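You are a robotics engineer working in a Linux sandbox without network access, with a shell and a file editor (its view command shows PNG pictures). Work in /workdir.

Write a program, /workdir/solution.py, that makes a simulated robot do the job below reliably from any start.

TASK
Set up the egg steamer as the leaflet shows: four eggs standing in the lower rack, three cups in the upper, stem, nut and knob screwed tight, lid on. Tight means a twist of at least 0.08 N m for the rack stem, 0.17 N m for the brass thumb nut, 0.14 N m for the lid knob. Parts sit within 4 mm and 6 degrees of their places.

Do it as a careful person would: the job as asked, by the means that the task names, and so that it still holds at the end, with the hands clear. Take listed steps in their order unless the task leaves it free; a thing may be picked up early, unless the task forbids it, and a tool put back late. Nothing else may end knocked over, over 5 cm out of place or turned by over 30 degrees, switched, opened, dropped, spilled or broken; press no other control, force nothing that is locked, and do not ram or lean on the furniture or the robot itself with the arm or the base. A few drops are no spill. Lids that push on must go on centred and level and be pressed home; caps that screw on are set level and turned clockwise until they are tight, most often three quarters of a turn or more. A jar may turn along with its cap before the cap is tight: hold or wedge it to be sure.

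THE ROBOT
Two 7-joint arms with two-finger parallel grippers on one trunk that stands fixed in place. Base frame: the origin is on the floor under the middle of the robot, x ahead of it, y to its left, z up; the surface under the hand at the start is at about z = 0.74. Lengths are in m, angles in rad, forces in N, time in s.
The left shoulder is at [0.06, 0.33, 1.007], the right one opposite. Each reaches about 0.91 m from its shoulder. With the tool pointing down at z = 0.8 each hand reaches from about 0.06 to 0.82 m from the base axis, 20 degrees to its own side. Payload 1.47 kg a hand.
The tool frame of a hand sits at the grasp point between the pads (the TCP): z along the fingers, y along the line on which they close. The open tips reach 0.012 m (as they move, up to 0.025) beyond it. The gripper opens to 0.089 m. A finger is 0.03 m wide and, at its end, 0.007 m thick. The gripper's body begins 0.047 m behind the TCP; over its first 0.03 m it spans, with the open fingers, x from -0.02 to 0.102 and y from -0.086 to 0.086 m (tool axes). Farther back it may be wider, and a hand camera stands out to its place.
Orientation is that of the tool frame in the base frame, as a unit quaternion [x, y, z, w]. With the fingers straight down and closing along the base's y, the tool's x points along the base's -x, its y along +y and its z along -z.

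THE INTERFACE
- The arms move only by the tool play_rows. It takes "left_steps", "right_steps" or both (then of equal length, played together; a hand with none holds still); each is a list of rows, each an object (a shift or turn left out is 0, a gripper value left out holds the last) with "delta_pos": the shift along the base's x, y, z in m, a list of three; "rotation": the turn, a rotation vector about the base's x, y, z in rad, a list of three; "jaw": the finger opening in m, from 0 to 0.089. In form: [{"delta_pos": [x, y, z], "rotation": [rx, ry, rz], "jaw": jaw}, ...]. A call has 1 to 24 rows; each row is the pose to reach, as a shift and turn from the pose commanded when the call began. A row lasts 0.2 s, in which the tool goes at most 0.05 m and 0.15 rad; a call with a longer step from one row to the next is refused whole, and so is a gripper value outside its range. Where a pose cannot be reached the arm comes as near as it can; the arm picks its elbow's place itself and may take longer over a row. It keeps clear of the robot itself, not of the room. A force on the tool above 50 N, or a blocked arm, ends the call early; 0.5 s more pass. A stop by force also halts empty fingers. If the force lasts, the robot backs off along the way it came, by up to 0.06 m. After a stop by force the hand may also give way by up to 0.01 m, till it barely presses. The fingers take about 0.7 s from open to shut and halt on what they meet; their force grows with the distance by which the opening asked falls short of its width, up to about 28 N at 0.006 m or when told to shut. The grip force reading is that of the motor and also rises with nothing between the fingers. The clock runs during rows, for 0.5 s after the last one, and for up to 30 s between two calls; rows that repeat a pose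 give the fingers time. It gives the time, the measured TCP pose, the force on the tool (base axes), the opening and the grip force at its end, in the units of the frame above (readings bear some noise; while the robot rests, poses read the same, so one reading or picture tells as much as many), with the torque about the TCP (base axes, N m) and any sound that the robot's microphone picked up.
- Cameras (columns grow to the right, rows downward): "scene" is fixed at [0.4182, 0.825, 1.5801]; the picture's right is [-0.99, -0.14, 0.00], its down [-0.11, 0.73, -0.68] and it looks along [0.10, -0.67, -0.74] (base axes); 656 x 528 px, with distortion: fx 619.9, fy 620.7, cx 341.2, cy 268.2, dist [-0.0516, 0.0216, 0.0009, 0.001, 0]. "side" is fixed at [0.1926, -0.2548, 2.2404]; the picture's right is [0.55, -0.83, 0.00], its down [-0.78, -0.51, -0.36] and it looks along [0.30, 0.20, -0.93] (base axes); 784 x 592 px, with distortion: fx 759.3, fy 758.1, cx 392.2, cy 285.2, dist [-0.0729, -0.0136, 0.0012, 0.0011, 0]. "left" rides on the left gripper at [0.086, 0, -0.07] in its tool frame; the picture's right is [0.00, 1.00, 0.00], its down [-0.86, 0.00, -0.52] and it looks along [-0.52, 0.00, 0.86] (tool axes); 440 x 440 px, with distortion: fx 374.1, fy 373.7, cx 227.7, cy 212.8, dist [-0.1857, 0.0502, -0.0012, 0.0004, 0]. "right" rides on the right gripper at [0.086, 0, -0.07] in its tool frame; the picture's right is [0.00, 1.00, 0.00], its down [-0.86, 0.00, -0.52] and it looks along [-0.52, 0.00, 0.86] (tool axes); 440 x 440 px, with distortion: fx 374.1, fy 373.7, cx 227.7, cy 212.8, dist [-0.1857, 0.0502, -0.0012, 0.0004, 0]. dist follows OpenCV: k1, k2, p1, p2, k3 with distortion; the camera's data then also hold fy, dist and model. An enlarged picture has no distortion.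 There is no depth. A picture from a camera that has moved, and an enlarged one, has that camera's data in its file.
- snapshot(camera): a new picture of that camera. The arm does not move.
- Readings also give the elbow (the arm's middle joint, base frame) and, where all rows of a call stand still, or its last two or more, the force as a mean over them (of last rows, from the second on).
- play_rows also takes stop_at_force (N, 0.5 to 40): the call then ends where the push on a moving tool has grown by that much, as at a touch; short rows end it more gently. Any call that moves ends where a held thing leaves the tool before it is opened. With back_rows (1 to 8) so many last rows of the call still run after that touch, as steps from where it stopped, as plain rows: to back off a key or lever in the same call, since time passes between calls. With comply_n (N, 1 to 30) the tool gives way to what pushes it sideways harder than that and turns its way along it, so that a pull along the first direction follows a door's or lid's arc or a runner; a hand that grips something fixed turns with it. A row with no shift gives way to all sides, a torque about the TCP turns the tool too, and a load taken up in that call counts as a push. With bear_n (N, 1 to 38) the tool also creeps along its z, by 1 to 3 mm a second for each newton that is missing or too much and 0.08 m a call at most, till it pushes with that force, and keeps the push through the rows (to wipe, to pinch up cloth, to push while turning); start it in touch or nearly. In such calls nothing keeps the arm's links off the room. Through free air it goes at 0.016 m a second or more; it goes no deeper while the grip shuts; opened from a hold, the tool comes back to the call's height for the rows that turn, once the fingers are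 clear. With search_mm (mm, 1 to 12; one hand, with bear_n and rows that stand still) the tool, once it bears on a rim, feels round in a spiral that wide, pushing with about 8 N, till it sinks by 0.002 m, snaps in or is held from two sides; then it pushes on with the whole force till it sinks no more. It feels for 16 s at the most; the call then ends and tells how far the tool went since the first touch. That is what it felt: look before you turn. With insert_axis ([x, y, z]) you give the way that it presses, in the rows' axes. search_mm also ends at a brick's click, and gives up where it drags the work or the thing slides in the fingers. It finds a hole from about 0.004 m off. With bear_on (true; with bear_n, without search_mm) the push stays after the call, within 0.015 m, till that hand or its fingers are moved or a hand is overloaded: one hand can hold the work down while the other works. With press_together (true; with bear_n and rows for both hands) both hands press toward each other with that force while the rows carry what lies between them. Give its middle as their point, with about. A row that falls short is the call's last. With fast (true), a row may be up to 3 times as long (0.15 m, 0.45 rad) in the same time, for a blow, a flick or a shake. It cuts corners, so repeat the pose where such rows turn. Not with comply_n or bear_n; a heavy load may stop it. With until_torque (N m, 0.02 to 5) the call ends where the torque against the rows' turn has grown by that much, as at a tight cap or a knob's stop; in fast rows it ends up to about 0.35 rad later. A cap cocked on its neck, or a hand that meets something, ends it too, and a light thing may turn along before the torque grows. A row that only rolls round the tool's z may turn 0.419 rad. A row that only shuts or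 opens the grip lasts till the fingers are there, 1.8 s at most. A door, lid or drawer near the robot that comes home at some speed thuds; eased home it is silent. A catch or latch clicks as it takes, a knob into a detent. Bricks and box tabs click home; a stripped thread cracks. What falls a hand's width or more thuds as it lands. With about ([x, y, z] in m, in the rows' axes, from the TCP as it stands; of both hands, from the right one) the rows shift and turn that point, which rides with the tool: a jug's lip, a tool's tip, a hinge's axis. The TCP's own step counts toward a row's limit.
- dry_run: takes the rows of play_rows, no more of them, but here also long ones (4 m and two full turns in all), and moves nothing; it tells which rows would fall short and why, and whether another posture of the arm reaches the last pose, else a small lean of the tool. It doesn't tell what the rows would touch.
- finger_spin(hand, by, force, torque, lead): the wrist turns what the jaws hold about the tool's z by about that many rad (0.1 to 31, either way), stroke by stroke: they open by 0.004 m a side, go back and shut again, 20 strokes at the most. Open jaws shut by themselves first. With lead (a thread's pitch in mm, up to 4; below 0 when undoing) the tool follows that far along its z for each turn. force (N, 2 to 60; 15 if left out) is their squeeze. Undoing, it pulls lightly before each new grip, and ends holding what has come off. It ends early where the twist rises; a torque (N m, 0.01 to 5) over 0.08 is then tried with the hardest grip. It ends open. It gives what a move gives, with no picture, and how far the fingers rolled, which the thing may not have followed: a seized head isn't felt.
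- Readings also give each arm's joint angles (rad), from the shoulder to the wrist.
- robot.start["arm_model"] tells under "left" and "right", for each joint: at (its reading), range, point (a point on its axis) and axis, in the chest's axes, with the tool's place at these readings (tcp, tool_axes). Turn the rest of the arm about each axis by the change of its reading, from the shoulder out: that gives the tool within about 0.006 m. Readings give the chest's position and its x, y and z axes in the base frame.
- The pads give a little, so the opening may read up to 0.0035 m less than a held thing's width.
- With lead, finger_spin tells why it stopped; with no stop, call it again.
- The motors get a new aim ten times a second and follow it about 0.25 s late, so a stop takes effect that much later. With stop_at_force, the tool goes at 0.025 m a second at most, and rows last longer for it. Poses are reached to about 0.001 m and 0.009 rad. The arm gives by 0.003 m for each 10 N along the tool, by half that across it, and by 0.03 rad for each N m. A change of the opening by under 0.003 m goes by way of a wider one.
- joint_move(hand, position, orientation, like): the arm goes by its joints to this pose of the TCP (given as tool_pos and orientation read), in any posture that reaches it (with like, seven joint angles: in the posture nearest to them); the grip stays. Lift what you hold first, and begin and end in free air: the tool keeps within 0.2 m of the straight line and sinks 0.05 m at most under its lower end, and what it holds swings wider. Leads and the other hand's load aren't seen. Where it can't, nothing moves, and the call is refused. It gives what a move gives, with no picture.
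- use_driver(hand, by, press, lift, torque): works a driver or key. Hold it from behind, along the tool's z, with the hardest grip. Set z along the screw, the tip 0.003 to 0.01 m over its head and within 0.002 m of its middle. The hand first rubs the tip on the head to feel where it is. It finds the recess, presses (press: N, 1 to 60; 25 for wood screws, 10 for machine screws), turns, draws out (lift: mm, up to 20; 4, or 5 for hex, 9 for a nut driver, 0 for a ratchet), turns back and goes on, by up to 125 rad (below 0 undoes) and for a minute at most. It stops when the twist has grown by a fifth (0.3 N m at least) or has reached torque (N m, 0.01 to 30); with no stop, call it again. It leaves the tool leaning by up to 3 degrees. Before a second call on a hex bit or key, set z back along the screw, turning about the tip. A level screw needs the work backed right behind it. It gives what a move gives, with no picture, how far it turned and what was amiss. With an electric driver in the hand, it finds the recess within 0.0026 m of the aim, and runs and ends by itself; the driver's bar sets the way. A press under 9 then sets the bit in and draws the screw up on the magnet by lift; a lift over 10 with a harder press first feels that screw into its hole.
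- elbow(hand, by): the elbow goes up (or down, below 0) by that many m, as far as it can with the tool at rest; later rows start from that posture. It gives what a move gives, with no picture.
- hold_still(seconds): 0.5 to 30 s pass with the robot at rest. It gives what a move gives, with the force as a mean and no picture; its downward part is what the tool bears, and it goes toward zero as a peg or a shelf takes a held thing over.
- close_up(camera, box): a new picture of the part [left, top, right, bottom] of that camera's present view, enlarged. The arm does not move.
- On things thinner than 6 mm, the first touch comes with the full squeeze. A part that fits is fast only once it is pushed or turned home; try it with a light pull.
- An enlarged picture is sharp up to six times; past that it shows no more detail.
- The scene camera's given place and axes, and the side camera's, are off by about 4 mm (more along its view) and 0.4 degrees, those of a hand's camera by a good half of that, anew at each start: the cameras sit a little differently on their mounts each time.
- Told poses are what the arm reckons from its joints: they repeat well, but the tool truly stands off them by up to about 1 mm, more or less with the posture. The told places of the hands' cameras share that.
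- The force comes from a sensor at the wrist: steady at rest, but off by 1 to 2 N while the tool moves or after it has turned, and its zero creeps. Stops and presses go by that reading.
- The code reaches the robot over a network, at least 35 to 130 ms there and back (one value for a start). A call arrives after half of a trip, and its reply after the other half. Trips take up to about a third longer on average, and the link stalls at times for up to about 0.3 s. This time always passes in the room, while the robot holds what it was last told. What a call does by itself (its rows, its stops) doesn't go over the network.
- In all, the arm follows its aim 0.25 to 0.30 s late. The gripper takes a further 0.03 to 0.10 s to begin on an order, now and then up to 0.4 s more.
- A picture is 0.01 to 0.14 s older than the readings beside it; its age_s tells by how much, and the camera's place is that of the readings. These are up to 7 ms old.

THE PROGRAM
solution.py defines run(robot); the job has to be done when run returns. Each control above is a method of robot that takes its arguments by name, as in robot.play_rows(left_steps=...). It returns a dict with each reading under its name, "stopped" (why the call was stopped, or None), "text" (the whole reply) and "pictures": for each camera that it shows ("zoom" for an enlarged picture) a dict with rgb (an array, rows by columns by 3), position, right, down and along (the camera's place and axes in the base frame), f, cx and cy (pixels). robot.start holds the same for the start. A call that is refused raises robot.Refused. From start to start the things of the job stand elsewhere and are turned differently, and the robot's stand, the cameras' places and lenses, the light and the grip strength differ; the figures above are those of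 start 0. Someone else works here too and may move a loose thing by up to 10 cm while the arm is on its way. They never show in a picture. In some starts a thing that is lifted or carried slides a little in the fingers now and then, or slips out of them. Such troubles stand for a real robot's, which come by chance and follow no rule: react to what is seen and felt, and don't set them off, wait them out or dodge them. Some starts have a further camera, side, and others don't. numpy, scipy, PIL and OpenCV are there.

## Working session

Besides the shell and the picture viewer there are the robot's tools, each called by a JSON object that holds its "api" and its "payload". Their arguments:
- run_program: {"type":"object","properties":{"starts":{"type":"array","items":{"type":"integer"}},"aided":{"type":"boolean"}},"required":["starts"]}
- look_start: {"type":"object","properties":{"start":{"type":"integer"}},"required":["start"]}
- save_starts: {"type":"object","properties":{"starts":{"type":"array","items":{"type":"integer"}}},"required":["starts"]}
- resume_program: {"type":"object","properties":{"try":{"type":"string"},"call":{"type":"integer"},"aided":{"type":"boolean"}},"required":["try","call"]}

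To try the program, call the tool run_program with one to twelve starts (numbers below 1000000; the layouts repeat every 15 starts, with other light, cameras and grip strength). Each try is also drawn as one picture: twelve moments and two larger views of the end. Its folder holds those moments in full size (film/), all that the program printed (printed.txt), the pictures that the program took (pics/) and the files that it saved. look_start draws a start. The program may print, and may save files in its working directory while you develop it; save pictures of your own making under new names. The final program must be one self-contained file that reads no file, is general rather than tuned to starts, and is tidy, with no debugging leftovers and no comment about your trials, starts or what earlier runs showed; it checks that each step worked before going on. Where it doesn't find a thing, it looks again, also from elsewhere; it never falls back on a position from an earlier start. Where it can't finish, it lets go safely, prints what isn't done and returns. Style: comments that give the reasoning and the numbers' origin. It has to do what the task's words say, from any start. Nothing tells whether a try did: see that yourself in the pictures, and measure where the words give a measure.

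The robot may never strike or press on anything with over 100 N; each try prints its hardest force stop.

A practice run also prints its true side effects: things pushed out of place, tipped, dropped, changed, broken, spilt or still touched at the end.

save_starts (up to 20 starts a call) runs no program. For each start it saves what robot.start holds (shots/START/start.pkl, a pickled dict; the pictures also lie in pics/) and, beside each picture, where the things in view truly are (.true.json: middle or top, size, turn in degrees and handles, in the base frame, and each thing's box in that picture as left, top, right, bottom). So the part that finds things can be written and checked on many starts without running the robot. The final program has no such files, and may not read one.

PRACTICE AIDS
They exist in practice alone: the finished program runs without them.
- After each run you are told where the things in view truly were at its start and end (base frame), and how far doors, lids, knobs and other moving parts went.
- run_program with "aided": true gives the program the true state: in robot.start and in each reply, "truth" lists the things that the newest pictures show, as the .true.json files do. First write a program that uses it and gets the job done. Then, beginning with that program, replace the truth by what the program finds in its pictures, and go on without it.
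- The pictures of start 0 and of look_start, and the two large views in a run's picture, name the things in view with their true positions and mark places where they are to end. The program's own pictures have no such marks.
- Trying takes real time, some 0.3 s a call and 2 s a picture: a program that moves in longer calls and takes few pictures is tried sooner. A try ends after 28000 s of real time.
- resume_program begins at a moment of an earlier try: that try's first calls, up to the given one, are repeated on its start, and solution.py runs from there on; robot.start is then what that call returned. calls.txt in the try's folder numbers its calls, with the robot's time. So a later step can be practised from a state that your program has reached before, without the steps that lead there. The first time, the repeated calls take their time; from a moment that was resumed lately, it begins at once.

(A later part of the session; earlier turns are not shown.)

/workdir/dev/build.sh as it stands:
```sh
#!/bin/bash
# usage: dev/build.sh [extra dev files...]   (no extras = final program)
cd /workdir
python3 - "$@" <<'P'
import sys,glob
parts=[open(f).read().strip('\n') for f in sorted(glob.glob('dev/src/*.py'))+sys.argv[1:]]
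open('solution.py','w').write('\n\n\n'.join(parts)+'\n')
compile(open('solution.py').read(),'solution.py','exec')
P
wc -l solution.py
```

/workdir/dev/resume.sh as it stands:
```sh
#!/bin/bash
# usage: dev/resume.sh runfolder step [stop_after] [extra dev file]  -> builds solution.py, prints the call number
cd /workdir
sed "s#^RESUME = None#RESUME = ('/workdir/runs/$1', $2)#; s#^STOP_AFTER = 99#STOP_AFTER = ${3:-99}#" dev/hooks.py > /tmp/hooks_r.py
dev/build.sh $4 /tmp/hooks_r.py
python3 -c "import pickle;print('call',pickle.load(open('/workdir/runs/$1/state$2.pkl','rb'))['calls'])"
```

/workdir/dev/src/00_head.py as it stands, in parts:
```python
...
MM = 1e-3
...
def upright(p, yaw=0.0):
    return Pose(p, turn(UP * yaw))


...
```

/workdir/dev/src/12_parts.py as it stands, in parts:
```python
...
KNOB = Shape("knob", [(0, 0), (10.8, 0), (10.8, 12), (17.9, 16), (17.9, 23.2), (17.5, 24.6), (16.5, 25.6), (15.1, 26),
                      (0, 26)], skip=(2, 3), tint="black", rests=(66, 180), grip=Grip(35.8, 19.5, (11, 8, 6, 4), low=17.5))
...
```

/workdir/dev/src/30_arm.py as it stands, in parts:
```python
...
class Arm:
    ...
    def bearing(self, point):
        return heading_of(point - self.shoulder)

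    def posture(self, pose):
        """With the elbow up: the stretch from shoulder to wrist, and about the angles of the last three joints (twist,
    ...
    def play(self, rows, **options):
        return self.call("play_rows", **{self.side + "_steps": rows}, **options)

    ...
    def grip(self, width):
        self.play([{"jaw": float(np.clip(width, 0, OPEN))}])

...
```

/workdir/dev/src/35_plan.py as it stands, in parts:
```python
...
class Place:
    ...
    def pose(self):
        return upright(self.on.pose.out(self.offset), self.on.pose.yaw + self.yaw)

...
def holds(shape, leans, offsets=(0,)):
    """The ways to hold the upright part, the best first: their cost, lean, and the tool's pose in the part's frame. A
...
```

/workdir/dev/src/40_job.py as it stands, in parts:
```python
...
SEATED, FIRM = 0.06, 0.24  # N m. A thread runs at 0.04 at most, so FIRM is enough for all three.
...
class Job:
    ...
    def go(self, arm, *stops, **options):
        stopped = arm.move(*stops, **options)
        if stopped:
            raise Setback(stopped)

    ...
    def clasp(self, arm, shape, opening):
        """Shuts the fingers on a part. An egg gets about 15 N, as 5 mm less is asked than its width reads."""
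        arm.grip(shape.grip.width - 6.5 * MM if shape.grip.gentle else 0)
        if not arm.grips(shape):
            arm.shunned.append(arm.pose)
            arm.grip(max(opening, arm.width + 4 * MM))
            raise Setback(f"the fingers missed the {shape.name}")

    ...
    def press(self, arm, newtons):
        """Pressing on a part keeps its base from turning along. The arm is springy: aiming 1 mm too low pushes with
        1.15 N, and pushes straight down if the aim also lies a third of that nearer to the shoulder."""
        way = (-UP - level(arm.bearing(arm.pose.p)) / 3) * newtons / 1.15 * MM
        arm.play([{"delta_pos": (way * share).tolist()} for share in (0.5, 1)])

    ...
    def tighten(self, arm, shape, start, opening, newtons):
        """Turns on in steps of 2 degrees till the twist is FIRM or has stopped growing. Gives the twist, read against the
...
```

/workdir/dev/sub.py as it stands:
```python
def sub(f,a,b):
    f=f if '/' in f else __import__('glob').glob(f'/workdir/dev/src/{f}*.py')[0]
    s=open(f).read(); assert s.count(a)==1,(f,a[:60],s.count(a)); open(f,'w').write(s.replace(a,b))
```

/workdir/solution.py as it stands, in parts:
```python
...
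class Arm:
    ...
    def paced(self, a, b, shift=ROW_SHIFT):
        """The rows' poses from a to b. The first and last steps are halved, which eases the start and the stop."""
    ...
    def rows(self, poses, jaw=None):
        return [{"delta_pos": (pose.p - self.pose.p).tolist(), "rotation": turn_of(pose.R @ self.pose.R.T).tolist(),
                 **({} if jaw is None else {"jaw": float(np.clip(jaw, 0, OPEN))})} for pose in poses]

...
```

{"api": "resume_program", "payload": {"try": "029_start46", "call": 385}}

```text
start 46: the program ran to its end; ended at 877 s after 107 calls; force stops 0; side effects: none; picture: runs/032_start46/film.png
truly, at the start (base frame, m): steamer pot middle [0.65, -0.07, 0.766], turned -90.0 degrees; egg rack middle [0.576, 0.278, 0.769], turned -90.0 degrees; steamer ring middle [0.718, -0.287, 0.783], turned -90.0 degrees; cup rack middle [0.724, 0.142, 0.752], turned -90.0 degrees; glass steamer lid middle [0.583, -0.412, 0.765], turned -90.0 degrees; brown hen egg middle [0.413, 0.183, 0.768], turned -170.0 degrees; brown hen egg middle [0.43, 0.05, 0.768], turned -58.0 degrees; brown hen egg middle [0.596, 0.154, 0.775], turned -90.0 degrees; brown hen egg middle [0.596, 0.086, 0.775], turned -90.0 degrees; poaching cup middle [0.706, 0.33, 0.756], turned -90.0 degrees; poaching cup middle [0.775, 0.274, 0.756], turned -90.0 degrees; poaching cup middle [0.428, -0.239, 0.752], turned -67.0 degrees; rack stem middle [0.775, -0.455, 0.782], turned -90.0 degrees; brass thumb nut middle [0.851, -0.345, 0.746], turned 82.0 degrees; lid knob middle [0.918, -0.451, 0.753], turned 28.0 degrees; grey egg tray middle [0.65, 0.21, 0.748], turned -90.0 degrees
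truly, at the end (base frame, m): steamer pot middle [0.65, -0.07, 0.766], turned -91.0 degrees; egg rack middle [0.651, -0.07, 0.77], turned -175.0 degrees; steamer ring middle [0.649, -0.07, 0.825], turned -76.0 degrees; cup rack middle [0.652, -0.07, 0.845], turned -173.0 degrees; glass steamer lid middle [0.583, -0.412, 0.765], turned -90.0 degrees; brown hen egg middle [0.619, -0.109, 0.778], turned 2.0 degrees; brown hen egg middle [0.612, -0.037, 0.778], turned 50.0 degrees; brown hen egg middle [0.684, -0.031, 0.778], turned 125.0 degrees; brown hen egg middle [0.69, -0.102, 0.778], turned -175.0 degrees; poaching cup middle [0.706, 0.33, 0.756], turned -90.0 degrees; poaching cup middle [0.775, 0.274, 0.756], turned -90.0 degrees; poaching cup middle [0.428, -0.239, 0.752], turned -67.0 degrees; rack stem middle [0.651, -0.07, 0.824], turned -130.0 degrees; brass thumb nut middle [0.651, -0.07, 0.86], turned -15.0 degrees; lid knob middle [0.918, -0.451, 0.753], turned 28.0 degrees; steamer leaflet middle [0.93, -0.07, 0.873], turned -90.0 degrees
```

```bash
cd /workdir; cat runs/032_start46/dev.log | cut -c1-190; python3 -c "
import cv2; im=cv2.imread('runs/032_start46/nut.png'); print(im.shape); cv2.imwrite('/tmp/m.png', cv2.resize(im,(500,500)))"
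```

```text
[280 0s] STEP 12 screw nut
[315 807s] push 7 roll 0.8
[315 807s] T 14 17 20 20 20 19 17 9 15 14 9 9 9 1 4 2 13 21 19 22 24 19 27 22 22 25 23 26 19 29
[315 807s] w 2 2 2 2 6 6 9 9 9 9 9 9 6 6 2 2 -2 -2 -2 -2 -2 -2 -2 -2 -2 -2 -2 -2 -2 -2
[315 807s] F 7 7 7 7 7 6 6 6 6 5 5 4 5 3 4 3 4 4 3 5 6 5 6 6 6 6 6 7 7 7
[315 807s] sq 21 21 20 21 21 21 21 21 21 21 21 21 21 20 21 21 21 21 21 21 21 21 21 21 21 21 21 21 21 21
[315 807s] dz 0 -1 -1 -2 -2 -3 -6 -11 -13 -15 -17 -19 -20 -22 -23 -25 -25 -26 -27 -27 -28 -28 -28 -28 -29 -29 -29 -29 -29 -29
[315 807s] Fx 0 0 1 1 0 1 -2 -2 -2 -1 -1 -1 -1 0 0 -1 -1 0 0 0 -2 0 -2 0 -1 -1 0 -1 -1 -1
[315 807s] Fy 1 1 0 1 1 1 1 0 0 1 1 1 1 1 0 0 0 0 0 0 -1 0 0 0 -1 0 0 0 0 0
[350 841s] push 3 roll 0.8
[350 841s] T 19 20 21 11 19 22 19 18 14 16 13 12 9 8 3 1 4 20 20 18 20 19 20 21 19 19 20 18 21 20
[350 841s] w 2 2 2 6 6 6 6 9 9 9 9 9 6 6 6 2 -2 -2 -2 -2 -2 -2 -2 -2 -2 -2 -2 -2 -2 -2
[350 841s] F 5 4 5 4 4 4 4 4 4 4 4 3 3 3 3 3 3 3 3 3 3 3 3 3 3 3 3 3 3 3
[350 841s] sq 20 21 20 21 21 21 22 20 21 21 21 21 22 22 21 21 21 21 20 21 21 21 22 21 21 21 21 21 21 21
[350 841s] dz -1 -1 -2 -3 -4 -5 -6 -8 -9 -11 -13 -14 -15 -16 -17 -19 -19 -20 -20 -20 -20 -20 -20 -21 -21 -21 -21 -21 -21 -21
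[350 841s] Fx 0 1 0 0 -1 0 -1 0 0 -1 -1 0 0 0 0 -1 0 -1 -1 0 -1 0 -1 0 -1 -1 -1 -1 -1 0
[350 841s] Fy 0 0 0 -1 -1 0 -1 0 0 0 -1 -1 0 0 0 0 -1 -1 -1 0 0 0 0 0 -1 0 0 0 0 0
[385 873s] push 5 roll 0.6
[385 873s] T 14 13 11 7 6 2 1 1 17 23 24 21 20 28 25 14 24 26 26 25 29 22 23 24 26 27 22 24 22 20
[385 873s] w 9 9 9 6 6 6 2 2 -2 -2 -2 -2 -2 -2 -2 -2 -2 -2 -2 -2 -2 2 2 2 2 2 6 6 6 9
[385 873s] F 6 5 5 5 5 4 3 4 3 4 4 5 5 5 6 7 6 6 6 7 7 7 7 7 6 6 6 6 6 6
[385 873s] sq 21 21 21 21 21 21 21 21 20 21 21 21 21 21 21 21 21 21 21 20 21 21 20 21 21 21 21 21 20 21
[385 873s] dz -1 -2 -4 -6 -9 -10 -12 -13 -14 -16 -16 -16 -15 -16 -16 -15 -16 -16 -16 -17 -18 -18 -18 -19 -20 -21 -23 -26 -28 -30
[385 873s] Fx -2 -2 -1 -1 -1 -1 -1 -1 0 -1 0 -1 0 0 0 -2 1 0 -1 0 0 0 -1 0 -1 0 -1 -1 0 0
[385 873s] Fy 1 1 0 0 1 1 0 0 1 0 0 0 0 0 -1 -1 0 0 0 0 0 0 0 0 -1 0 0 0 0 0
[387 877s] DONE
(440, 440, 3)
```

View /tmp/m.png

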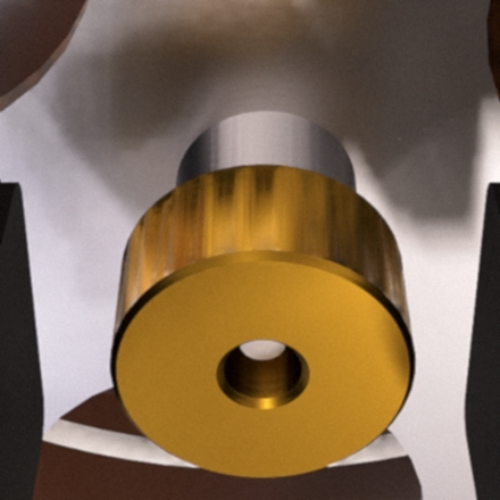

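```bash
cd /workdir; python3 - <<'E'
import sys; sys.path.insert(0,'dev')
from sub import sub
sub('40','''        """Turns on in steps of 2 degrees till the twist is FIRM or has stopped growing. Gives the twist, read against the
        sensor's zero in the same posture."""
        self.go(arm, start)
        zero, twists = arm.torque[2], []
        self.clasp(arm, shape, opening)
        self.press(arm, newtons)
        while len(twists) < 30:
            arm.play([{"rotation": [0, 0, -0.04]}])
            twists.append(arm.torque[2])
            still_running = len(twists) > 5 and max(twists) < zero + SEATED
            if twists[-1] > zero + FIRM or len(twists) - np.argmax(twists) > 6 or still_running:
                break
''','''        """Turns on in steps of 2 degrees till the twist is FIRM or has stopped growing, and gives it, read against the
        sensor's zero in the same posture. While the opening changes, the pads are slipping over a knurl's ridge, and
        will hold better behind it."""
        self.go(arm, start)
        zero, twists, widths = arm.torque[2], [], []
        self.clasp(arm, shape, opening)
        self.press(arm, newtons)
        while len(twists) < 35:
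            arm.play([{"rotation": [0, 0, -0.04]}])
            twists.append(arm.torque[2])
            widths.append(arm.width)
            still_running = len(twists) > 5 and max(twists) < zero + SEATED
            levelled = len(twists) - np.argmax(twists) > 6 and np.ptp(widths[-7:]) < 0.2 * MM
            if twists[-1] > zero + FIRM or levelled or still_running:
                break
''')
sub('40','NUT: (10, 13, 8, 15), KNOB: (12, 15, 10, 17)','NUT: (10, 7, 13, 5), KNOB: (12, 15, 10, 7)')
E
cat > dev/t_twist.py <<'E'
# ---- dev: twist experiments on a seated nut ----
def _screw(self, part, round_it):
    shape, pot = part.shape, self.built[0]
    hold, opening = holds(shape, [0.0])[0][2], shape.grip.width + 14 * MM
    arm = min(self.arms, key=lambda a: np.linalg.norm(a.pose.p - pot.pose.p))
    tool = lambda roll: upright([*pot.pose.p[:2], part.place.pose.p[2]], arm.bearing(pot.pose.p) + roll) @ hold
    for push, roll in ((10, .8), (10, .6), (7, .8), (13, .8), (5, .7), (10, .4)):
        self.tighten(arm, shape, tool(roll), opening, push)
    raise Enough
Job.screw = _screw
E
dev/resume.sh 029_start46 12 12 dev/t_twist.py
```

```text
2046 solution.py
call 280
```

{"api": "resume_program", "payload": {"try": "029_start46", "call": 385}}

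```text
start 46: the program ran to its end; ended at 855 s after 79 calls; force stops 0; side effects: none; picture: runs/033_start46/film.png
truly, at the start (base frame, m): steamer pot middle [0.65, -0.07, 0.766], turned -90.0 degrees; egg rack middle [0.576, 0.278, 0.769], turned -90.0 degrees; steamer ring middle [0.718, -0.287, 0.783], turned -90.0 degrees; cup rack middle [0.724, 0.142, 0.752], turned -90.0 degrees; glass steamer lid middle [0.583, -0.412, 0.765], turned -90.0 degrees; brown hen egg middle [0.413, 0.183, 0.768], turned -170.0 degrees; brown hen egg middle [0.43, 0.05, 0.768], turned -58.0 degrees; brown hen egg middle [0.596, 0.154, 0.775], turned -90.0 degrees; brown hen egg middle [0.596, 0.086, 0.775], turned -90.0 degrees; poaching cup middle [0.706, 0.33, 0.756], turned -90.0 degrees; poaching cup middle [0.775, 0.274, 0.756], turned -90.0 degrees; poaching cup middle [0.428, -0.239, 0.752], turned -67.0 degrees; rack stem middle [0.775, -0.455, 0.782], turned -90.0 degrees; brass thumb nut middle [0.851, -0.345, 0.746], turned 82.0 degrees; lid knob middle [0.918, -0.451, 0.753], turned 28.0 degrees; grey egg tray middle [0.65, 0.21, 0.748], turned -90.0 degrees
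truly, at the end (base frame, m): steamer pot middle [0.65, -0.07, 0.766], turned -90.0 degrees; egg rack middle [0.651, -0.069, 0.77], turned -104.0 degrees; steamer ring middle [0.649, -0.07, 0.825], turned -75.0 degrees; cup rack middle [0.652, -0.068, 0.845], turned -102.0 degrees; glass steamer lid middle [0.583, -0.412, 0.765], turned -90.0 degrees; brown hen egg middle [0.677, -0.112, 0.778], turned 73.0 degrees; brown hen egg middle [0.624, -0.025, 0.778], turned -164.0 degrees; poaching cup middle [0.706, 0.33, 0.756], turned -90.0 degrees; poaching cup middle [0.775, 0.274, 0.756], turned -90.0 degrees; poaching cup middle [0.428, -0.239, 0.752], turned -67.0 degrees; rack stem middle [0.651, -0.069, 0.824], turned -59.0 degrees; brass thumb nut middle [0.651, -0.069, 0.86], turned 61.0 degrees; lid knob middle [0.918, -0.451, 0.753], turned 28.0 degrees; steamer leaflet middle [0.93, -0.07, 0.873], turned -90.0 degrees; grey egg tray middle [0.65, 0.21, 0.748], turned -90.0 degrees; grey lid tray middle [0.65, -0.35, 0.747], turned -90.0 degrees
```

```bash
cd /workdir; cat runs/033_start46/dev.log | cut -c1-190; dev/build.sh dev/t_tumble.py dev/hooks.py
```

```text
[280 0s] STEP 12 screw nut
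[306 800s]   tighten 10N -> 0.25 2 3 10 20 21 17 22 16 18 17 18 16 12 12 11 10 7 5 14 22 24 21 23 28 4 3
[312 808s]   tighten 10N -> 0.32 3 2 6 35 17 3
[324 818s]   tighten 7N -> 0.30 3 3 1 9 6 3 2 16 27 33 8 3
[337 833s]   tighten 13N -> 0.28 3 3 -1 2 4 5 4 -1 11 24 32 4 4
[351 847s]   tighten 5N -> 0.24 2 3 2 10 8 2 3 20 21 23 26 27 5 3
[359 855s]   tighten 10N -> 0.24 4 3 -1 21 27 28 15 4
[359 855s] DONE
2088 solution.py
```

{"api": "run_program", "payload": {"starts": [16,18,19,20,21,23,24,28], "aided": true}}

```text
start 16: the program ran to its end; ended at 751 s after 119 calls; force stops 0; side effects: none; picture: runs/034_start16/film.png
truly, at the start (base frame, m): steamer pot middle [0.65, -0.07, 0.766], turned -90.0 degrees; egg rack middle [0.576, 0.278, 0.769], turned -90.0 degrees; steamer ring middle [0.718, -0.287, 0.783], turned -90.0 degrees; cup rack middle [0.724, 0.142, 0.752], turned -90.0 degrees; glass steamer lid middle [0.583, -0.412, 0.765], turned -90.0 degrees; brown hen egg middle [0.413, 0.183, 0.768], turned -170.0 degrees; brown hen egg middle [0.43, 0.05, 0.768], turned -58.0 degrees; brown hen egg middle [0.596, 0.154, 0.775], turned -90.0 degrees; brown hen egg middle [0.596, 0.086, 0.775], turned -90.0 degrees; poaching cup middle [0.706, 0.33, 0.756], turned -90.0 degrees; poaching cup middle [0.775, 0.274, 0.756], turned -90.0 degrees; poaching cup middle [0.428, -0.239, 0.752], turned -67.0 degrees; rack stem middle [0.775, -0.455, 0.782], turned -90.0 degrees; brass thumb nut middle [0.851, -0.345, 0.746], turned 82.0 degrees; lid knob middle [0.918, -0.451, 0.753], turned 28.0 degrees; grey egg tray middle [0.65, 0.21, 0.748], turned -90.0 degrees
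truly, at the end (base frame, m): steamer pot middle [0.65, -0.07, 0.766], turned -90.0 degrees; egg rack middle [0.576, 0.278, 0.769], turned -90.0 degrees; steamer ring middle [0.718, -0.287, 0.783], turned -90.0 degrees; cup rack middle [0.724, 0.142, 0.752], turned -90.0 degrees; glass steamer lid middle [0.583, -0.412, 0.765], turned -90.0 degrees; brown hen egg middle [0.413, 0.183, 0.768], turned -170.0 degrees; brown hen egg middle [0.43, 0.05, 0.768], turned -58.0 degrees; brown hen egg middle [0.596, 0.154, 0.775], turned -90.0 degrees; brown hen egg middle [0.596, 0.086, 0.775], turned -90.0 degrees; poaching cup middle [0.706, 0.33, 0.756], turned -90.0 degrees; poaching cup middle [0.775, 0.274, 0.756], turned -90.0 degrees; poaching cup middle [0.307, -0.144, 0.752], turned -113.0 degrees; rack stem middle [0.775, -0.455, 0.782], turned -90.0 degrees; brass thumb nut middle [0.851, -0.345, 0.746], turned 82.0 degrees; lid knob middle [0.918, -0.451, 0.753], turned 28.0 degrees; grey egg tray middle [0.65, 0.21, 0.748], turned -90.0 degrees
Trying again: no hold for the nut
Trying again: no hold for the nut
Trying again: no hold for the nut
Trying again: no hold for the nut
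Trying again: no hold for the nut
Trying again: no hold for the nut
Trying again: no hold for the nut
Trying again: no hold for the nut
Trying again: no hold for the nut
Trying again: no hold for the nut
Trying again: no hold for the nut
Trying again: no hold for the nut
~~~~~~~~~~~~~^^^^^^^^^^^^^
  File "solution.py", line 1904, in _turn_over
    self.recover(); t = self.scene.all(m)[0]
                        ~~~~~~~~~~~~~~~~~^^^
IndexError: list index out of range

start 18: the program did not end by itself; ended at 20656 s after 21918 calls; force stops 0; side effects: none; picture: runs/034_start18/film.png
truly, at the start (base frame, m): steamer pot middle [0.617, -0.032, 0.766], turned -89.0 degrees; egg rack middle [0.509, 0.4, 0.768], turned -9.0 degrees; steamer ring middle [0.718, -0.237, 0.783], turned -90.0 degrees; cup rack middle [0.724, 0.192, 0.752], turned -90.0 degrees; glass steamer lid middle [0.583, -0.362, 0.765], turned -90.0 degrees; brown hen egg middle [0.401, -0.011, 0.768], turned -110.0 degrees; brown hen egg middle [0.448, 0.214, 0.768], turned 106.0 degrees; brown hen egg middle [0.659, 0.351, 0.772], turned -97.0 degrees; brown hen egg middle [0.596, 0.136, 0.775], turned -90.0 degrees; poaching cup middle [0.905, 0.283, 0.752], turned -140.0 degrees; poaching cup middle [0.755, 0.379, 0.756], turned 141.0 degrees; poaching cup middle [0.509, -0.173, 0.756], turned -96.0 degrees; rack stem middle [0.775, -0.405, 0.782], turned -90.0 degrees; brass thumb nut middle [0.886, -0.28, 0.746], turned 16.0 degrees; lid knob middle [0.67, -0.507, 0.753], turned -150.0 degrees; grey egg tray middle [0.65, 0.26, 0.748], turned -90.0 degrees
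truly, at the end (base frame, m): steamer pot middle [0.617, -0.032, 0.766], turned -89.0 degrees; egg rack middle [0.509, 0.4, 0.768], turned -9.0 degrees; steamer ring middle [0.717, -0.237, 0.783], turned -90.0 degrees; cup rack middle [0.724, 0.192, 0.752], turned -90.0 degrees; glass steamer lid middle [0.583, -0.362, 0.765], turned -90.0 degrees; brown hen egg middle [0.401, -0.011, 0.768], turned -110.0 degrees; brown hen egg middle [0.448, 0.214, 0.768], turned 106.0 degrees; brown hen egg middle [0.659, 0.351, 0.772], turned -97.0 degrees; brown hen egg middle [0.596, 0.136, 0.775], turned -90.0 degrees; poaching cup middle [0.905, 0.283, 0.752], turned -140.0 degrees; poaching cup middle [0.755, 0.379, 0.756], turned 141.0 degrees; poaching cup middle [0.26, -0.228, 0.752], turned 76.0 degrees; rack stem middle [0.775, -0.404, 0.782], turned -90.0 degrees; brass thumb nut middle [0.886, -0.28, 0.746], turned 16.0 degrees; lid knob middle [0.596, 0.002, 0.758], turned 37.0 degrees; grey egg tray middle [0.65, 0.26, 0.748], turned -90.0 degrees
Trying again: no hold for the nut
Trying again: no hold for the nut
Trying again: no hold for the nut
Trying again: no hold for the nut
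Trying again: no hold for the nut
Trying again: no hold for the nut
Trying again: no hold for the nut
Trying again: no hold for the nut
Trying again: no hold for the nut
Trying again: no hold for the nut
Trying again: no hold for the nut
Trying again: no hold for the nut

start 19: the program ran to its end; ended at 1014 s after 336 calls; force stops 0; side effects: none; picture: runs/034_start19/film.png
truly, at the start (base frame, m): steamer pot middle [0.65, -0.02, 0.766], turned -90.0 degrees; egg rack middle [0.576, 0.328, 0.769], turned -90.0 degrees; steamer ring middle [0.718, -0.237, 0.783], turned -90.0 degrees; cup rack middle [0.724, 0.192, 0.752], turned -90.0 degrees; glass steamer lid middle [0.583, -0.362, 0.765], turned -90.0 degrees; brown hen egg middle [0.443, 0.077, 0.768], turned -7.0 degrees; brown hen egg middle [0.501, 0.175, 0.77], turned 56.0 degrees; brown hen egg middle [0.413, 0.011, 0.768], turned 9.0 degrees; brown hen egg middle [0.596, 0.136, 0.775], turned -90.0 degrees; poaching cup middle [0.706, 0.38, 0.756], turned -90.0 degrees; poaching cup middle [0.783, 0.373, 0.756], turned -92.0 degrees; poaching cup middle [0.436, -0.091, 0.752], turned 149.0 degrees; rack stem middle [0.775, -0.405, 0.782], turned -90.0 degrees; brass thumb nut middle [0.862, -0.46, 0.746], turned 133.0 degrees; lid knob middle [0.79, -0.497, 0.753], turned -98.0 degrees; grey egg tray middle [0.65, 0.26, 0.748], turned -90.0 degrees
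truly, at the end (base frame, m): steamer pot middle [0.65, -0.02, 0.766], turned -90.0 degrees; egg rack middle [0.576, 0.328, 0.769], turned -90.0 degrees; steamer ring middle [0.718, -0.237, 0.783], turned -90.0 degrees; cup rack middle [0.724, 0.192, 0.752], turned -90.0 degrees; glass steamer lid middle [0.583, -0.362, 0.765], turned -90.0 degrees; brown hen egg middle [0.443, 0.077, 0.768], turned -7.0 degrees; brown hen egg middle [0.501, 0.175, 0.77], turned 56.0 degrees; brown hen egg middle [0.413, 0.011, 0.768], turned 9.0 degrees; brown hen egg middle [0.596, 0.136, 0.775], turned -90.0 degrees; poaching cup middle [0.706, 0.38, 0.756], turned -90.0 degrees; poaching cup middle [0.783, 0.373, 0.756], turned -92.0 degrees; poaching cup middle [0.629, -0.055, 0.757], turned 90.0 degrees; rack stem middle [0.775, -0.405, 0.782], turned -90.0 degrees; brass thumb nut middle [0.69, -0.019, 0.751], turned -86.0 degrees; lid knob middle [0.341, -0.299, 0.753], turned 168.0 degrees; grey lid tray middle [0.65, -0.3, 0.747], turned -90.0 degrees
Trying again: stopped in row 5 (right hand): the held thing left the tool; the commanded pose is now the measured one
The steamer is set up.

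start 20: the program ran to its end; ended at 722 s after 134 calls; force stops 0; side effects: none; picture: runs/034_start20/film.png
truly, at the start (base frame, m): steamer pot middle [0.657, -0.06, 0.766], turned -89.0 degrees; egg rack middle [0.576, 0.278, 0.769], turned -90.0 degrees; steamer ring middle [0.718, -0.287, 0.783], turned -90.0 degrees; cup rack middle [0.724, 0.142, 0.752], turned -90.0 degrees; glass steamer lid middle [0.583, -0.412, 0.765], turned -90.0 degrees; brown hen egg middle [0.389, 0.109, 0.768], turned 44.0 degrees; brown hen egg middle [0.528, 0.086, 0.775], turned -90.0 degrees; brown hen egg middle [0.414, -0.075, 0.768], turned -159.0 degrees; brown hen egg middle [0.46, 0.049, 0.768], turned 6.0 degrees; poaching cup middle [0.706, 0.33, 0.756], turned -90.0 degrees; poaching cup middle [0.789, 0.345, 0.756], turned 131.0 degrees; poaching cup middle [0.564, -0.278, 0.756], turned -85.0 degrees; rack stem middle [0.775, -0.455, 0.782], turned -90.0 degrees; brass thumb nut middle [0.914, -0.363, 0.746], turned 174.0 degrees; lid knob middle [0.458, -0.259, 0.753], turned 19.0 degrees; grey lid tray middle [0.65, -0.35, 0.747], turned -90.0 degrees
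truly, at the end (base frame, m): steamer pot middle [0.657, -0.06, 0.766], turned -89.0 degrees; egg rack middle [0.576, 0.278, 0.769], turned -90.0 degrees; steamer ring middle [0.718, -0.287, 0.783], turned -90.0 degrees; cup rack middle [0.724, 0.142, 0.752], turned -90.0 degrees; glass steamer lid middle [0.583, -0.412, 0.765], turned -90.0 degrees; brown hen egg middle [0.389, 0.109, 0.768], turned 44.0 degrees; brown hen egg middle [0.528, 0.086, 0.775], turned -90.0 degrees; brown hen egg middle [0.414, -0.075, 0.768], turned -159.0 degrees; brown hen egg middle [0.46, 0.049, 0.768], turned 6.0 degrees; poaching cup middle [0.706, 0.33, 0.756], turned -90.0 degrees; poaching cup middle [0.789, 0.345, 0.756], turned 131.0 degrees; poaching cup middle [0.637, -0.026, 0.757], turned -83.0 degrees; rack stem middle [0.775, -0.455, 0.782], turned -90.0 degrees; brass thumb nut middle [0.914, -0.363, 0.746], turned 174.0 degrees; lid knob middle [0.409, -0.243, 0.753], turned 19.0 degrees; grey lid tray middle [0.65, -0.35, 0.747], turned -90.0 degrees
Trying again: no hold for the nut
Trying again: no hold for the nut
Trying again: no hold for the nut
Trying again: no hold for the nut
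Trying again: no hold for the nut
Trying again: no hold for the nut
Trying again: no hold for the nut
Trying again: no hold for the nut
Trying again: no hold for the nut
Trying again: no hold for the nut
Trying again: no hold for the nut
Trying again: no hold for the nut
The steamer is set up.

start 21: the program ran to its end; ended at 1195 s after 286 calls; force stops 0; side effects: none; picture: runs/034_start21/film.png
truly, at the start (base frame, m): steamer pot middle [0.632, -0.069, 0.766], turned -90.0 degrees; egg rack middle [0.519, 0.292, 0.769], turned 94.0 degrees; steamer ring middle [0.711, -0.275, 0.783], turned -91.0 degrees; cup rack middle [0.724, 0.146, 0.752], turned -90.0 degrees; glass steamer lid middle [0.574, -0.398, 0.765], turned -91.0 degrees; brown hen egg middle [0.528, 0.158, 0.775], turned -90.0 degrees; brown hen egg middle [0.412, -0.073, 0.768], turned -26.0 degrees; brown hen egg middle [0.413, 0.136, 0.768], turned -8.0 degrees; brown hen egg middle [0.708, 0.291, 0.772], turned -80.0 degrees; poaching cup middle [0.782, 0.349, 0.756], turned 77.0 degrees; poaching cup middle [0.78, 0.271, 0.756], turned 82.0 degrees; poaching cup middle [0.52, -0.258, 0.756], turned 41.0 degrees; rack stem middle [0.765, -0.444, 0.782], turned -91.0 degrees; brass thumb nut middle [0.844, -0.583, 0.746], turned 68.0 degrees; lid knob middle [0.702, -0.465, 0.757], turned -91.0 degrees; grey lid tray middle [0.642, -0.337, 0.747], turned -91.0 degrees
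truly, at the end (base frame, m): steamer pot middle [0.632, -0.069, 0.766], turned -90.0 degrees; egg rack middle [0.519, 0.292, 0.769], turned 94.0 degrees; steamer ring middle [0.711, -0.275, 0.783], turned -91.0 degrees; cup rack middle [0.724, 0.146, 0.752], turned -90.0 degrees; glass steamer lid middle [0.574, -0.398, 0.765], turned -91.0 degrees; brown hen egg middle [0.528, 0.158, 0.775], turned -90.0 degrees; brown hen egg middle [0.412, -0.073, 0.768], turned -26.0 degrees; brown hen egg middle [0.413, 0.136, 0.768], turned -8.0 degrees; brown hen egg middle [0.708, 0.291, 0.772], turned -80.0 degrees; poaching cup middle [0.782, 0.349, 0.756], turned 77.0 degrees; poaching cup middle [0.78, 0.271, 0.756], turned 82.0 degrees; poaching cup middle [0.614, -0.035, 0.757], turned -34.0 degrees; rack stem middle [0.765, -0.444, 0.782], turned -91.0 degrees; brass thumb nut middle [0.34, -0.291, 0.746], turned -150.0 degrees; lid knob middle [0.702, -0.465, 0.757], turned -91.0 degrees; grey lid tray middle [0.642, -0.337, 0.747], turned -91.0 degrees
The steamer is set up.

start 23: the program ran to its end; ended at 691 s after 286 calls; force stops 0; side effects: none; picture: runs/034_start23/film.png
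truly, at the start (base frame, m): steamer pot middle [0.65, 0.03, 0.766], turned -90.0 degrees; egg rack middle [0.572, 0.433, 0.769], turned -178.0 degrees; steamer ring middle [0.718, -0.187, 0.783], turned -90.0 degrees; cup rack middle [0.724, 0.242, 0.752], turned -90.0 degrees; glass steamer lid middle [0.583, -0.312, 0.765], turned -90.0 degrees; brown hen egg middle [0.395, 0.182, 0.768], turned 76.0 degrees; brown hen egg middle [0.42, 0.253, 0.768], turned 13.0 degrees; brown hen egg middle [0.596, 0.254, 0.775], turned -90.0 degrees; brown hen egg middle [0.46, -0.021, 0.768], turned 89.0 degrees; poaching cup middle [0.926, 0.348, 0.752], turned -61.0 degrees; poaching cup middle [0.735, 0.396, 0.756], turned -34.0 degrees; poaching cup middle [0.405, -0.171, 0.752], turned 93.0 degrees; rack stem middle [0.775, -0.355, 0.782], turned -90.0 degrees; brass thumb nut middle [0.889, -0.313, 0.746], turned 136.0 degrees; lid knob middle [0.718, -0.439, 0.753], turned 81.0 degrees; grey lid tray middle [0.65, -0.25, 0.747], turned -90.0 degrees
truly, at the end (base frame, m): steamer pot middle [0.65, 0.03, 0.766], turned -90.0 degrees; egg rack middle [0.572, 0.433, 0.769], turned -178.0 degrees; steamer ring middle [0.718, -0.187, 0.783], turned -90.0 degrees; cup rack middle [0.724, 0.242, 0.752], turned -90.0 degrees; glass steamer lid middle [0.583, -0.312, 0.765], turned -90.0 degrees; brown hen egg middle [0.395, 0.182, 0.768], turned 76.0 degrees; brown hen egg middle [0.42, 0.253, 0.768], turned 13.0 degrees; brown hen egg middle [0.596, 0.254, 0.775], turned -90.0 degrees; brown hen egg middle [0.46, -0.021, 0.768], turned 89.0 degrees; poaching cup middle [0.926, 0.348, 0.752], turned -61.0 degrees; poaching cup middle [0.735, 0.396, 0.756], turned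 -34.0 degrees; poaching cup middle [0.691, 0.032, 0.757], turned 120.0 degrees; rack stem middle [0.775, -0.355, 0.782], turned -90.0 degrees; brass thumb nut middle [0.63, -0.006, 0.751], turned 113.0 degrees; lid knob middle [0.403, 0.096, 0.758], turned 156.0 degrees; grey egg tray middle [0.65, 0.31, 0.748], turned -90.0 degrees
Trying again: the cup isn't in the hand as it should be
Trying again: the cup isn't in the hand as it should be
Trying again: the cup isn't in the hand as it should be
Trying again: the cup isn't in the hand as it should be
Trying again: the cup isn't in the hand as it should be
Trying again: the cup isn't in the hand as it should be
Trying again: the cup isn't in the hand as it should be
Trying again: the cup isn't in the hand as it should be
Trying again: stopped in row 24 (right hand): the held thing left the tool; the commanded pose is now the measured one
The steamer is set up.

start 24: the program ran to its end; ended at 313 s after 218 calls; force stops 0; side effects: none; picture: runs/034_start24/film.png
truly, at the start (base frame, m): steamer pot middle [0.65, -0.02, 0.766], turned -90.0 degrees; egg rack middle [0.576, 0.328, 0.769], turned -90.0 degrees; steamer ring middle [0.718, -0.237, 0.783], turned -90.0 degrees; cup rack middle [0.724, 0.192, 0.752], turned -90.0 degrees; glass steamer lid middle [0.583, -0.362, 0.765], turned -90.0 degrees; brown hen egg middle [0.428, -0.036, 0.768], turned 114.0 degrees; brown hen egg middle [0.528, 0.136, 0.775], turned -90.0 degrees; brown hen egg middle [0.396, 0.237, 0.768], turned 116.0 degrees; brown hen egg middle [0.596, 0.136, 0.775], turned -90.0 degrees; poaching cup middle [0.706, 0.38, 0.756], turned -90.0 degrees; poaching cup middle [0.898, 0.313, 0.752], turned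 57.0 degrees; poaching cup middle [0.563, -0.169, 0.756], turned -54.0 degrees; rack stem middle [0.775, -0.405, 0.782], turned -90.0 degrees; brass thumb nut middle [0.87, -0.46, 0.746], turned 13.0 degrees; grey lid tray middle [0.65, -0.3, 0.747], turned -90.0 degrees; grey egg tray middle [0.65, 0.26, 0.748], turned -90.0 degrees
truly, at the end (base frame, m): steamer pot middle [0.65, -0.02, 0.766], turned -90.0 degrees; egg rack middle [0.576, 0.328, 0.769], turned -90.0 degrees; steamer ring middle [0.718, -0.237, 0.783], turned -90.0 degrees; cup rack middle [0.724, 0.192, 0.752], turned -90.0 degrees; glass steamer lid middle [0.583, -0.362, 0.765], turned -90.0 degrees; brown hen egg middle [0.428, -0.036, 0.768], turned 114.0 degrees; brown hen egg middle [0.528, 0.136, 0.775], turned -90.0 degrees; brown hen egg middle [0.396, 0.237, 0.768], turned 116.0 degrees; brown hen egg middle [0.596, 0.136, 0.775], turned -90.0 degrees; poaching cup middle [0.706, 0.38, 0.756], turned -90.0 degrees; poaching cup middle [0.898, 0.313, 0.752], turned 57.0 degrees; poaching cup middle [0.69, -0.02, 0.757], turned 36.0 degrees; rack stem middle [0.775, -0.405, 0.782], turned -90.0 degrees; brass thumb nut middle [0.87, -0.46, 0.746], turned 13.0 degrees; lid knob middle [0.403, 0.063, 0.755], turned 52.0 degrees; grey lid tray middle [0.65, -0.3, 0.747], turned -90.0 degrees
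Trying again: the right arm falls short
Trying again: the right arm falls short
Trying again: the right arm falls short
Trying again: the right arm falls short
Trying again: the right arm falls short
Trying again: the right arm falls short
Trying again: the right arm falls short
Trying again: the right arm falls short
Trying again: the right arm falls short
Trying again: the right arm falls short
Trying again: the right arm falls short
Trying again: the right arm falls short
While letting go: the right arm falls short
While letting go: the right arm falls short
The steamer is set up.
While letting go: the right arm falls short

start 28: the program ran to its end; ended at 559 s after 180 calls; force stops 0; side effects: none; picture: runs/034_start28/film.png
truly, at the start (base frame, m): steamer pot middle [0.643, 0.031, 0.766], turned -92.0 degrees; egg rack middle [0.544, 0.434, 0.768], turned 176.0 degrees; steamer ring middle [0.718, -0.187, 0.783], turned -90.0 degrees; cup rack middle [0.724, 0.242, 0.752], turned -90.0 degrees; glass steamer lid middle [0.583, -0.312, 0.765], turned -90.0 degrees; brown hen egg middle [0.506, 0.22, 0.772], turned 100.0 degrees; brown hen egg middle [0.419, 0.142, 0.768], turned 30.0 degrees; brown hen egg middle [0.596, 0.254, 0.775], turned -90.0 degrees; brown hen egg middle [0.421, -0.008, 0.768], turned 2.0 degrees; poaching cup middle [0.756, 0.43, 0.756], turned 81.0 degrees; poaching cup middle [0.919, 0.367, 0.752], turned -80.0 degrees; poaching cup middle [0.533, -0.163, 0.756], turned -26.0 degrees; rack stem middle [0.775, -0.355, 0.782], turned -90.0 degrees; brass thumb nut middle [0.848, -0.232, 0.746], turned 74.0 degrees; lid knob middle [0.885, -0.315, 0.753], turned 49.0 degrees; grey egg tray middle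 [0.65, 0.31, 0.748], turned -90.0 degrees
truly, at the end (base frame, m): steamer pot middle [0.643, 0.031, 0.766], turned -92.0 degrees; egg rack middle [0.544, 0.434, 0.768], turned 176.0 degrees; steamer ring middle [0.718, -0.187, 0.783], turned -90.0 degrees; cup rack middle [0.724, 0.242, 0.752], turned -90.0 degrees; glass steamer lid middle [0.583, -0.312, 0.765], turned -90.0 degrees; brown hen egg middle [0.506, 0.22, 0.772], turned 100.0 degrees; brown hen egg middle [0.419, 0.142, 0.768], turned 30.0 degrees; brown hen egg middle [0.596, 0.254, 0.775], turned -90.0 degrees; brown hen egg middle [0.421, -0.008, 0.768], turned 2.0 degrees; poaching cup middle [0.756, 0.43, 0.756], turned 81.0 degrees; poaching cup middle [0.919, 0.367, 0.752], turned -80.0 degrees; poaching cup middle [0.533, -0.163, 0.756], turned -26.0 degrees; rack stem middle [0.775, -0.355, 0.782], turned -90.0 degrees; brass thumb nut middle [0.848, -0.232, 0.746], turned 74.0 degrees; lid knob middle [0.683, 0.03, 0.758], turned -62.0 degrees; grey egg tray middle [0.65, 0.31, 0.748], turned -90.0 degrees
Trying again: stopped in row 11 (right hand): the held thing left the tool; the commanded pose is now the measured one
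The steamer is set up.
```

```bash
cd /workdir; cp solution.py /tmp/tumble_build.py; dev/build.sh; grep -v "settle" runs/034_start18/dev.log | tail -8 | cut -c1-220; tail -4 runs/034_start18/dev.log | cut -c1-200; tail -4 runs/034_start18/calls.txt; echo ---24; grep -m2 -B4 -A1 "falls short" runs/034_start24/dev.log | cut -c1-420; grep -n "while " dev/src/*.py | grep -v '"""\|#' | cut -c1-150; grep -h RESULT runs/034_start*/dev.log | cut -c1-90
```

```text
1885 solution.py
[21910 20649s]   ELBOW [ 126.9 -499.9 1242. ]
[21911 20650s]   ELBOW [ 126.9 -499.9 1242. ]
[21912 20651s]   ELBOW [ 126.9 -499.9 1242. ]
[21913 20652s]   ELBOW [ 126.9 -499.9 1242. ]
[21914 20652s]   ELBOW [ 126.9 -499.9 1242. ]
[21915 20654s]   ELBOW [ 126.9 -499.9 1242. ]
[21916 20654s]   ELBOW [ 126.9 -499.9 1242. ]
[21917 20655s]   ELBOW [ 126.9 -499.9 1242. ]
[21915 20654s]   ELBOW [ 126.9 -499.9 1242. ]
[21916 20654s]   ELBOW [ 126.9 -499.9 1242. ]
[21917 20655s]   settle
[21917 20655s]   ELBOW [ 126.9 -499.9 1242. ]
21915 20653.5 s hold_still
21916 20654.3 s play_rows
21917 20655.3 s hold_still
21918 20656.1 s play_rows
---24
[150 240s]   settle
[152 242s]   settle
[154 244s]   settle
[156 246s]   settle
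[156 246s] SETBACK the right arm falls short
[156 246s]     [[-0.39, -0.18, 0.18, 2.19, 0.52, 1.12, 1.48], [0.86, 1.05, -0.48, 1.0, 3.08, -1.65, 2.47]] t: 244.8
--
right_orientation: [0.782, 0.525, -0.252, 0.2
[158 248s]   settle
[160 250s]   settle
[162 252s]   settle
[162 252s] SETBACK the right arm falls short
[162 252s]     [[-0.39, -0.18, 0.18, 2.19, 0.52, 1.12, 1.48], [0.82, 1.03, -0.44, 1.02, 3.08, -1.65, 2.52]] t: 250.9
dev/src/25_scene.py:134:        while len(found) < count and scores.any():
dev/src/30_arm.py:118:        while True:
dev/src/30_arm.py:137:        while True:
dev/src/30_arm.py:155:        while poses and not self.play(self.rows(poses[:24]), stop_at_force=force)["stopped"]:
dev/src/40_job.py:477:        while len(twists) < 35:
[101 703s] RESULT flag nut FAILED the nut can't be brought to its place
[93 611s] RESULT flag nut FAILED the nut can't be brought to its place
[146 730s] RESULT drop knob at [596.7   2.2 758. ] tilt 0.4/0 ERR [ 0.7  0.2 -0. ]
[97 283s] RESULT flag nut at [689.6 -19.1 751.5] tilt 0.3/180 ERR [-0.4 -0.1  0.5]
[302 945s] RESULT drop knob FAILED the knob can't be brought to its place
[335 1008s] RESULT drop cup at [628.7 -55.8 757.3] tilt 0.1/0 ERR [-0.3 -0.8  0.3]
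[96 646s] RESULT flag nut FAILED the nut can't be brought to its place
[101 660s] RESULT drop knob FAILED the knob isn't where it was
[133 719s] RESULT drop cup at [636.7 -24.6 757.3] tilt 0.3/0 ERR [-0.3  1.4  0.3]
[228 709s] RESULT flag nut FAILED the nut can't be brought to its place
[285 1192s] RESULT over cup at [613.9 -34.4 757.3] tilt 0.1/0 ERR [-0.1  0.6  0.3]
[116 332s] RESULT drop cup at [689.9  31.9 757.3] tilt 0.1/0 ERR [-1.1 -0.1  0.3]
[205 498s] RESULT drop knob FAILED the knob is nowhere to be seen
[285 685s] RESULT drop nut at [629.4  -5.7 751.5] tilt 0.3/180 ERR [-0.6  0.3  0.5]
[59 127s] RESULT drop cup at [689.5 -19.9 757.3] tilt 0.1/0 ERR [-0.5  0.1  0.3]
[202 294s] RESULT drop knob FAILED the knob can't be brought to its place
[210 304s] RESULT drop nut FAILED the right arm falls short
[173 534s] RESULT over knob at [683.1  30.  758. ] tilt 0.1/0 ERR [ 0.1  0.  -0. ]
[179 554s] RESULT drop nut FAILED no hold for the nut
```

```bash
cd /workdir; python3 - <<'E'
import sys; sys.path.insert(0,'dev')
from sub import sub
sub('30','''        while True:
            stopped = self.play(self.rows(poses[:24], jaw), **options)["stopped"]''','''        for _ in range(len(poses) // 24 + 3):  # two calls to spare, for catching up where the arm lags
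            stopped = self.play(self.rows(poses[:24], jaw), **options)["stopped"]''')
sub('30','''            poses = self.paced(self.pose, poses[24], shift) + poses[25:]
''','''            poses = self.paced(self.pose, poses[24], shift) + poses[25:]
        return f"the {self.side} arm falls short"
''')
E
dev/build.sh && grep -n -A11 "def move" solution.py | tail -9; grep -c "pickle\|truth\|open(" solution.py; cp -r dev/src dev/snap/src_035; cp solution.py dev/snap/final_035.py
```

```text
1886 solution.py
1064-        for _ in range(len(poses) // 24 + 3):  # two calls to spare, for catching up where the arm lags
1065-            stopped = self.play(self.rows(poses[:24], jaw), **options)["stopped"]
1066-            if not stopped and self.pose.off(poses[:24][-1]) > 1.5 * MM:  # the reading may come before it has settled
1067-                self.call("hold_still", seconds=0.5)
1068-            if stopped or len(poses) <= 24:
1069-                return stopped
1070-            poses = self.paced(self.pose, poses[24], shift) + poses[25:]
1071-        return f"the {self.side} arm falls short"
1072-
0
```

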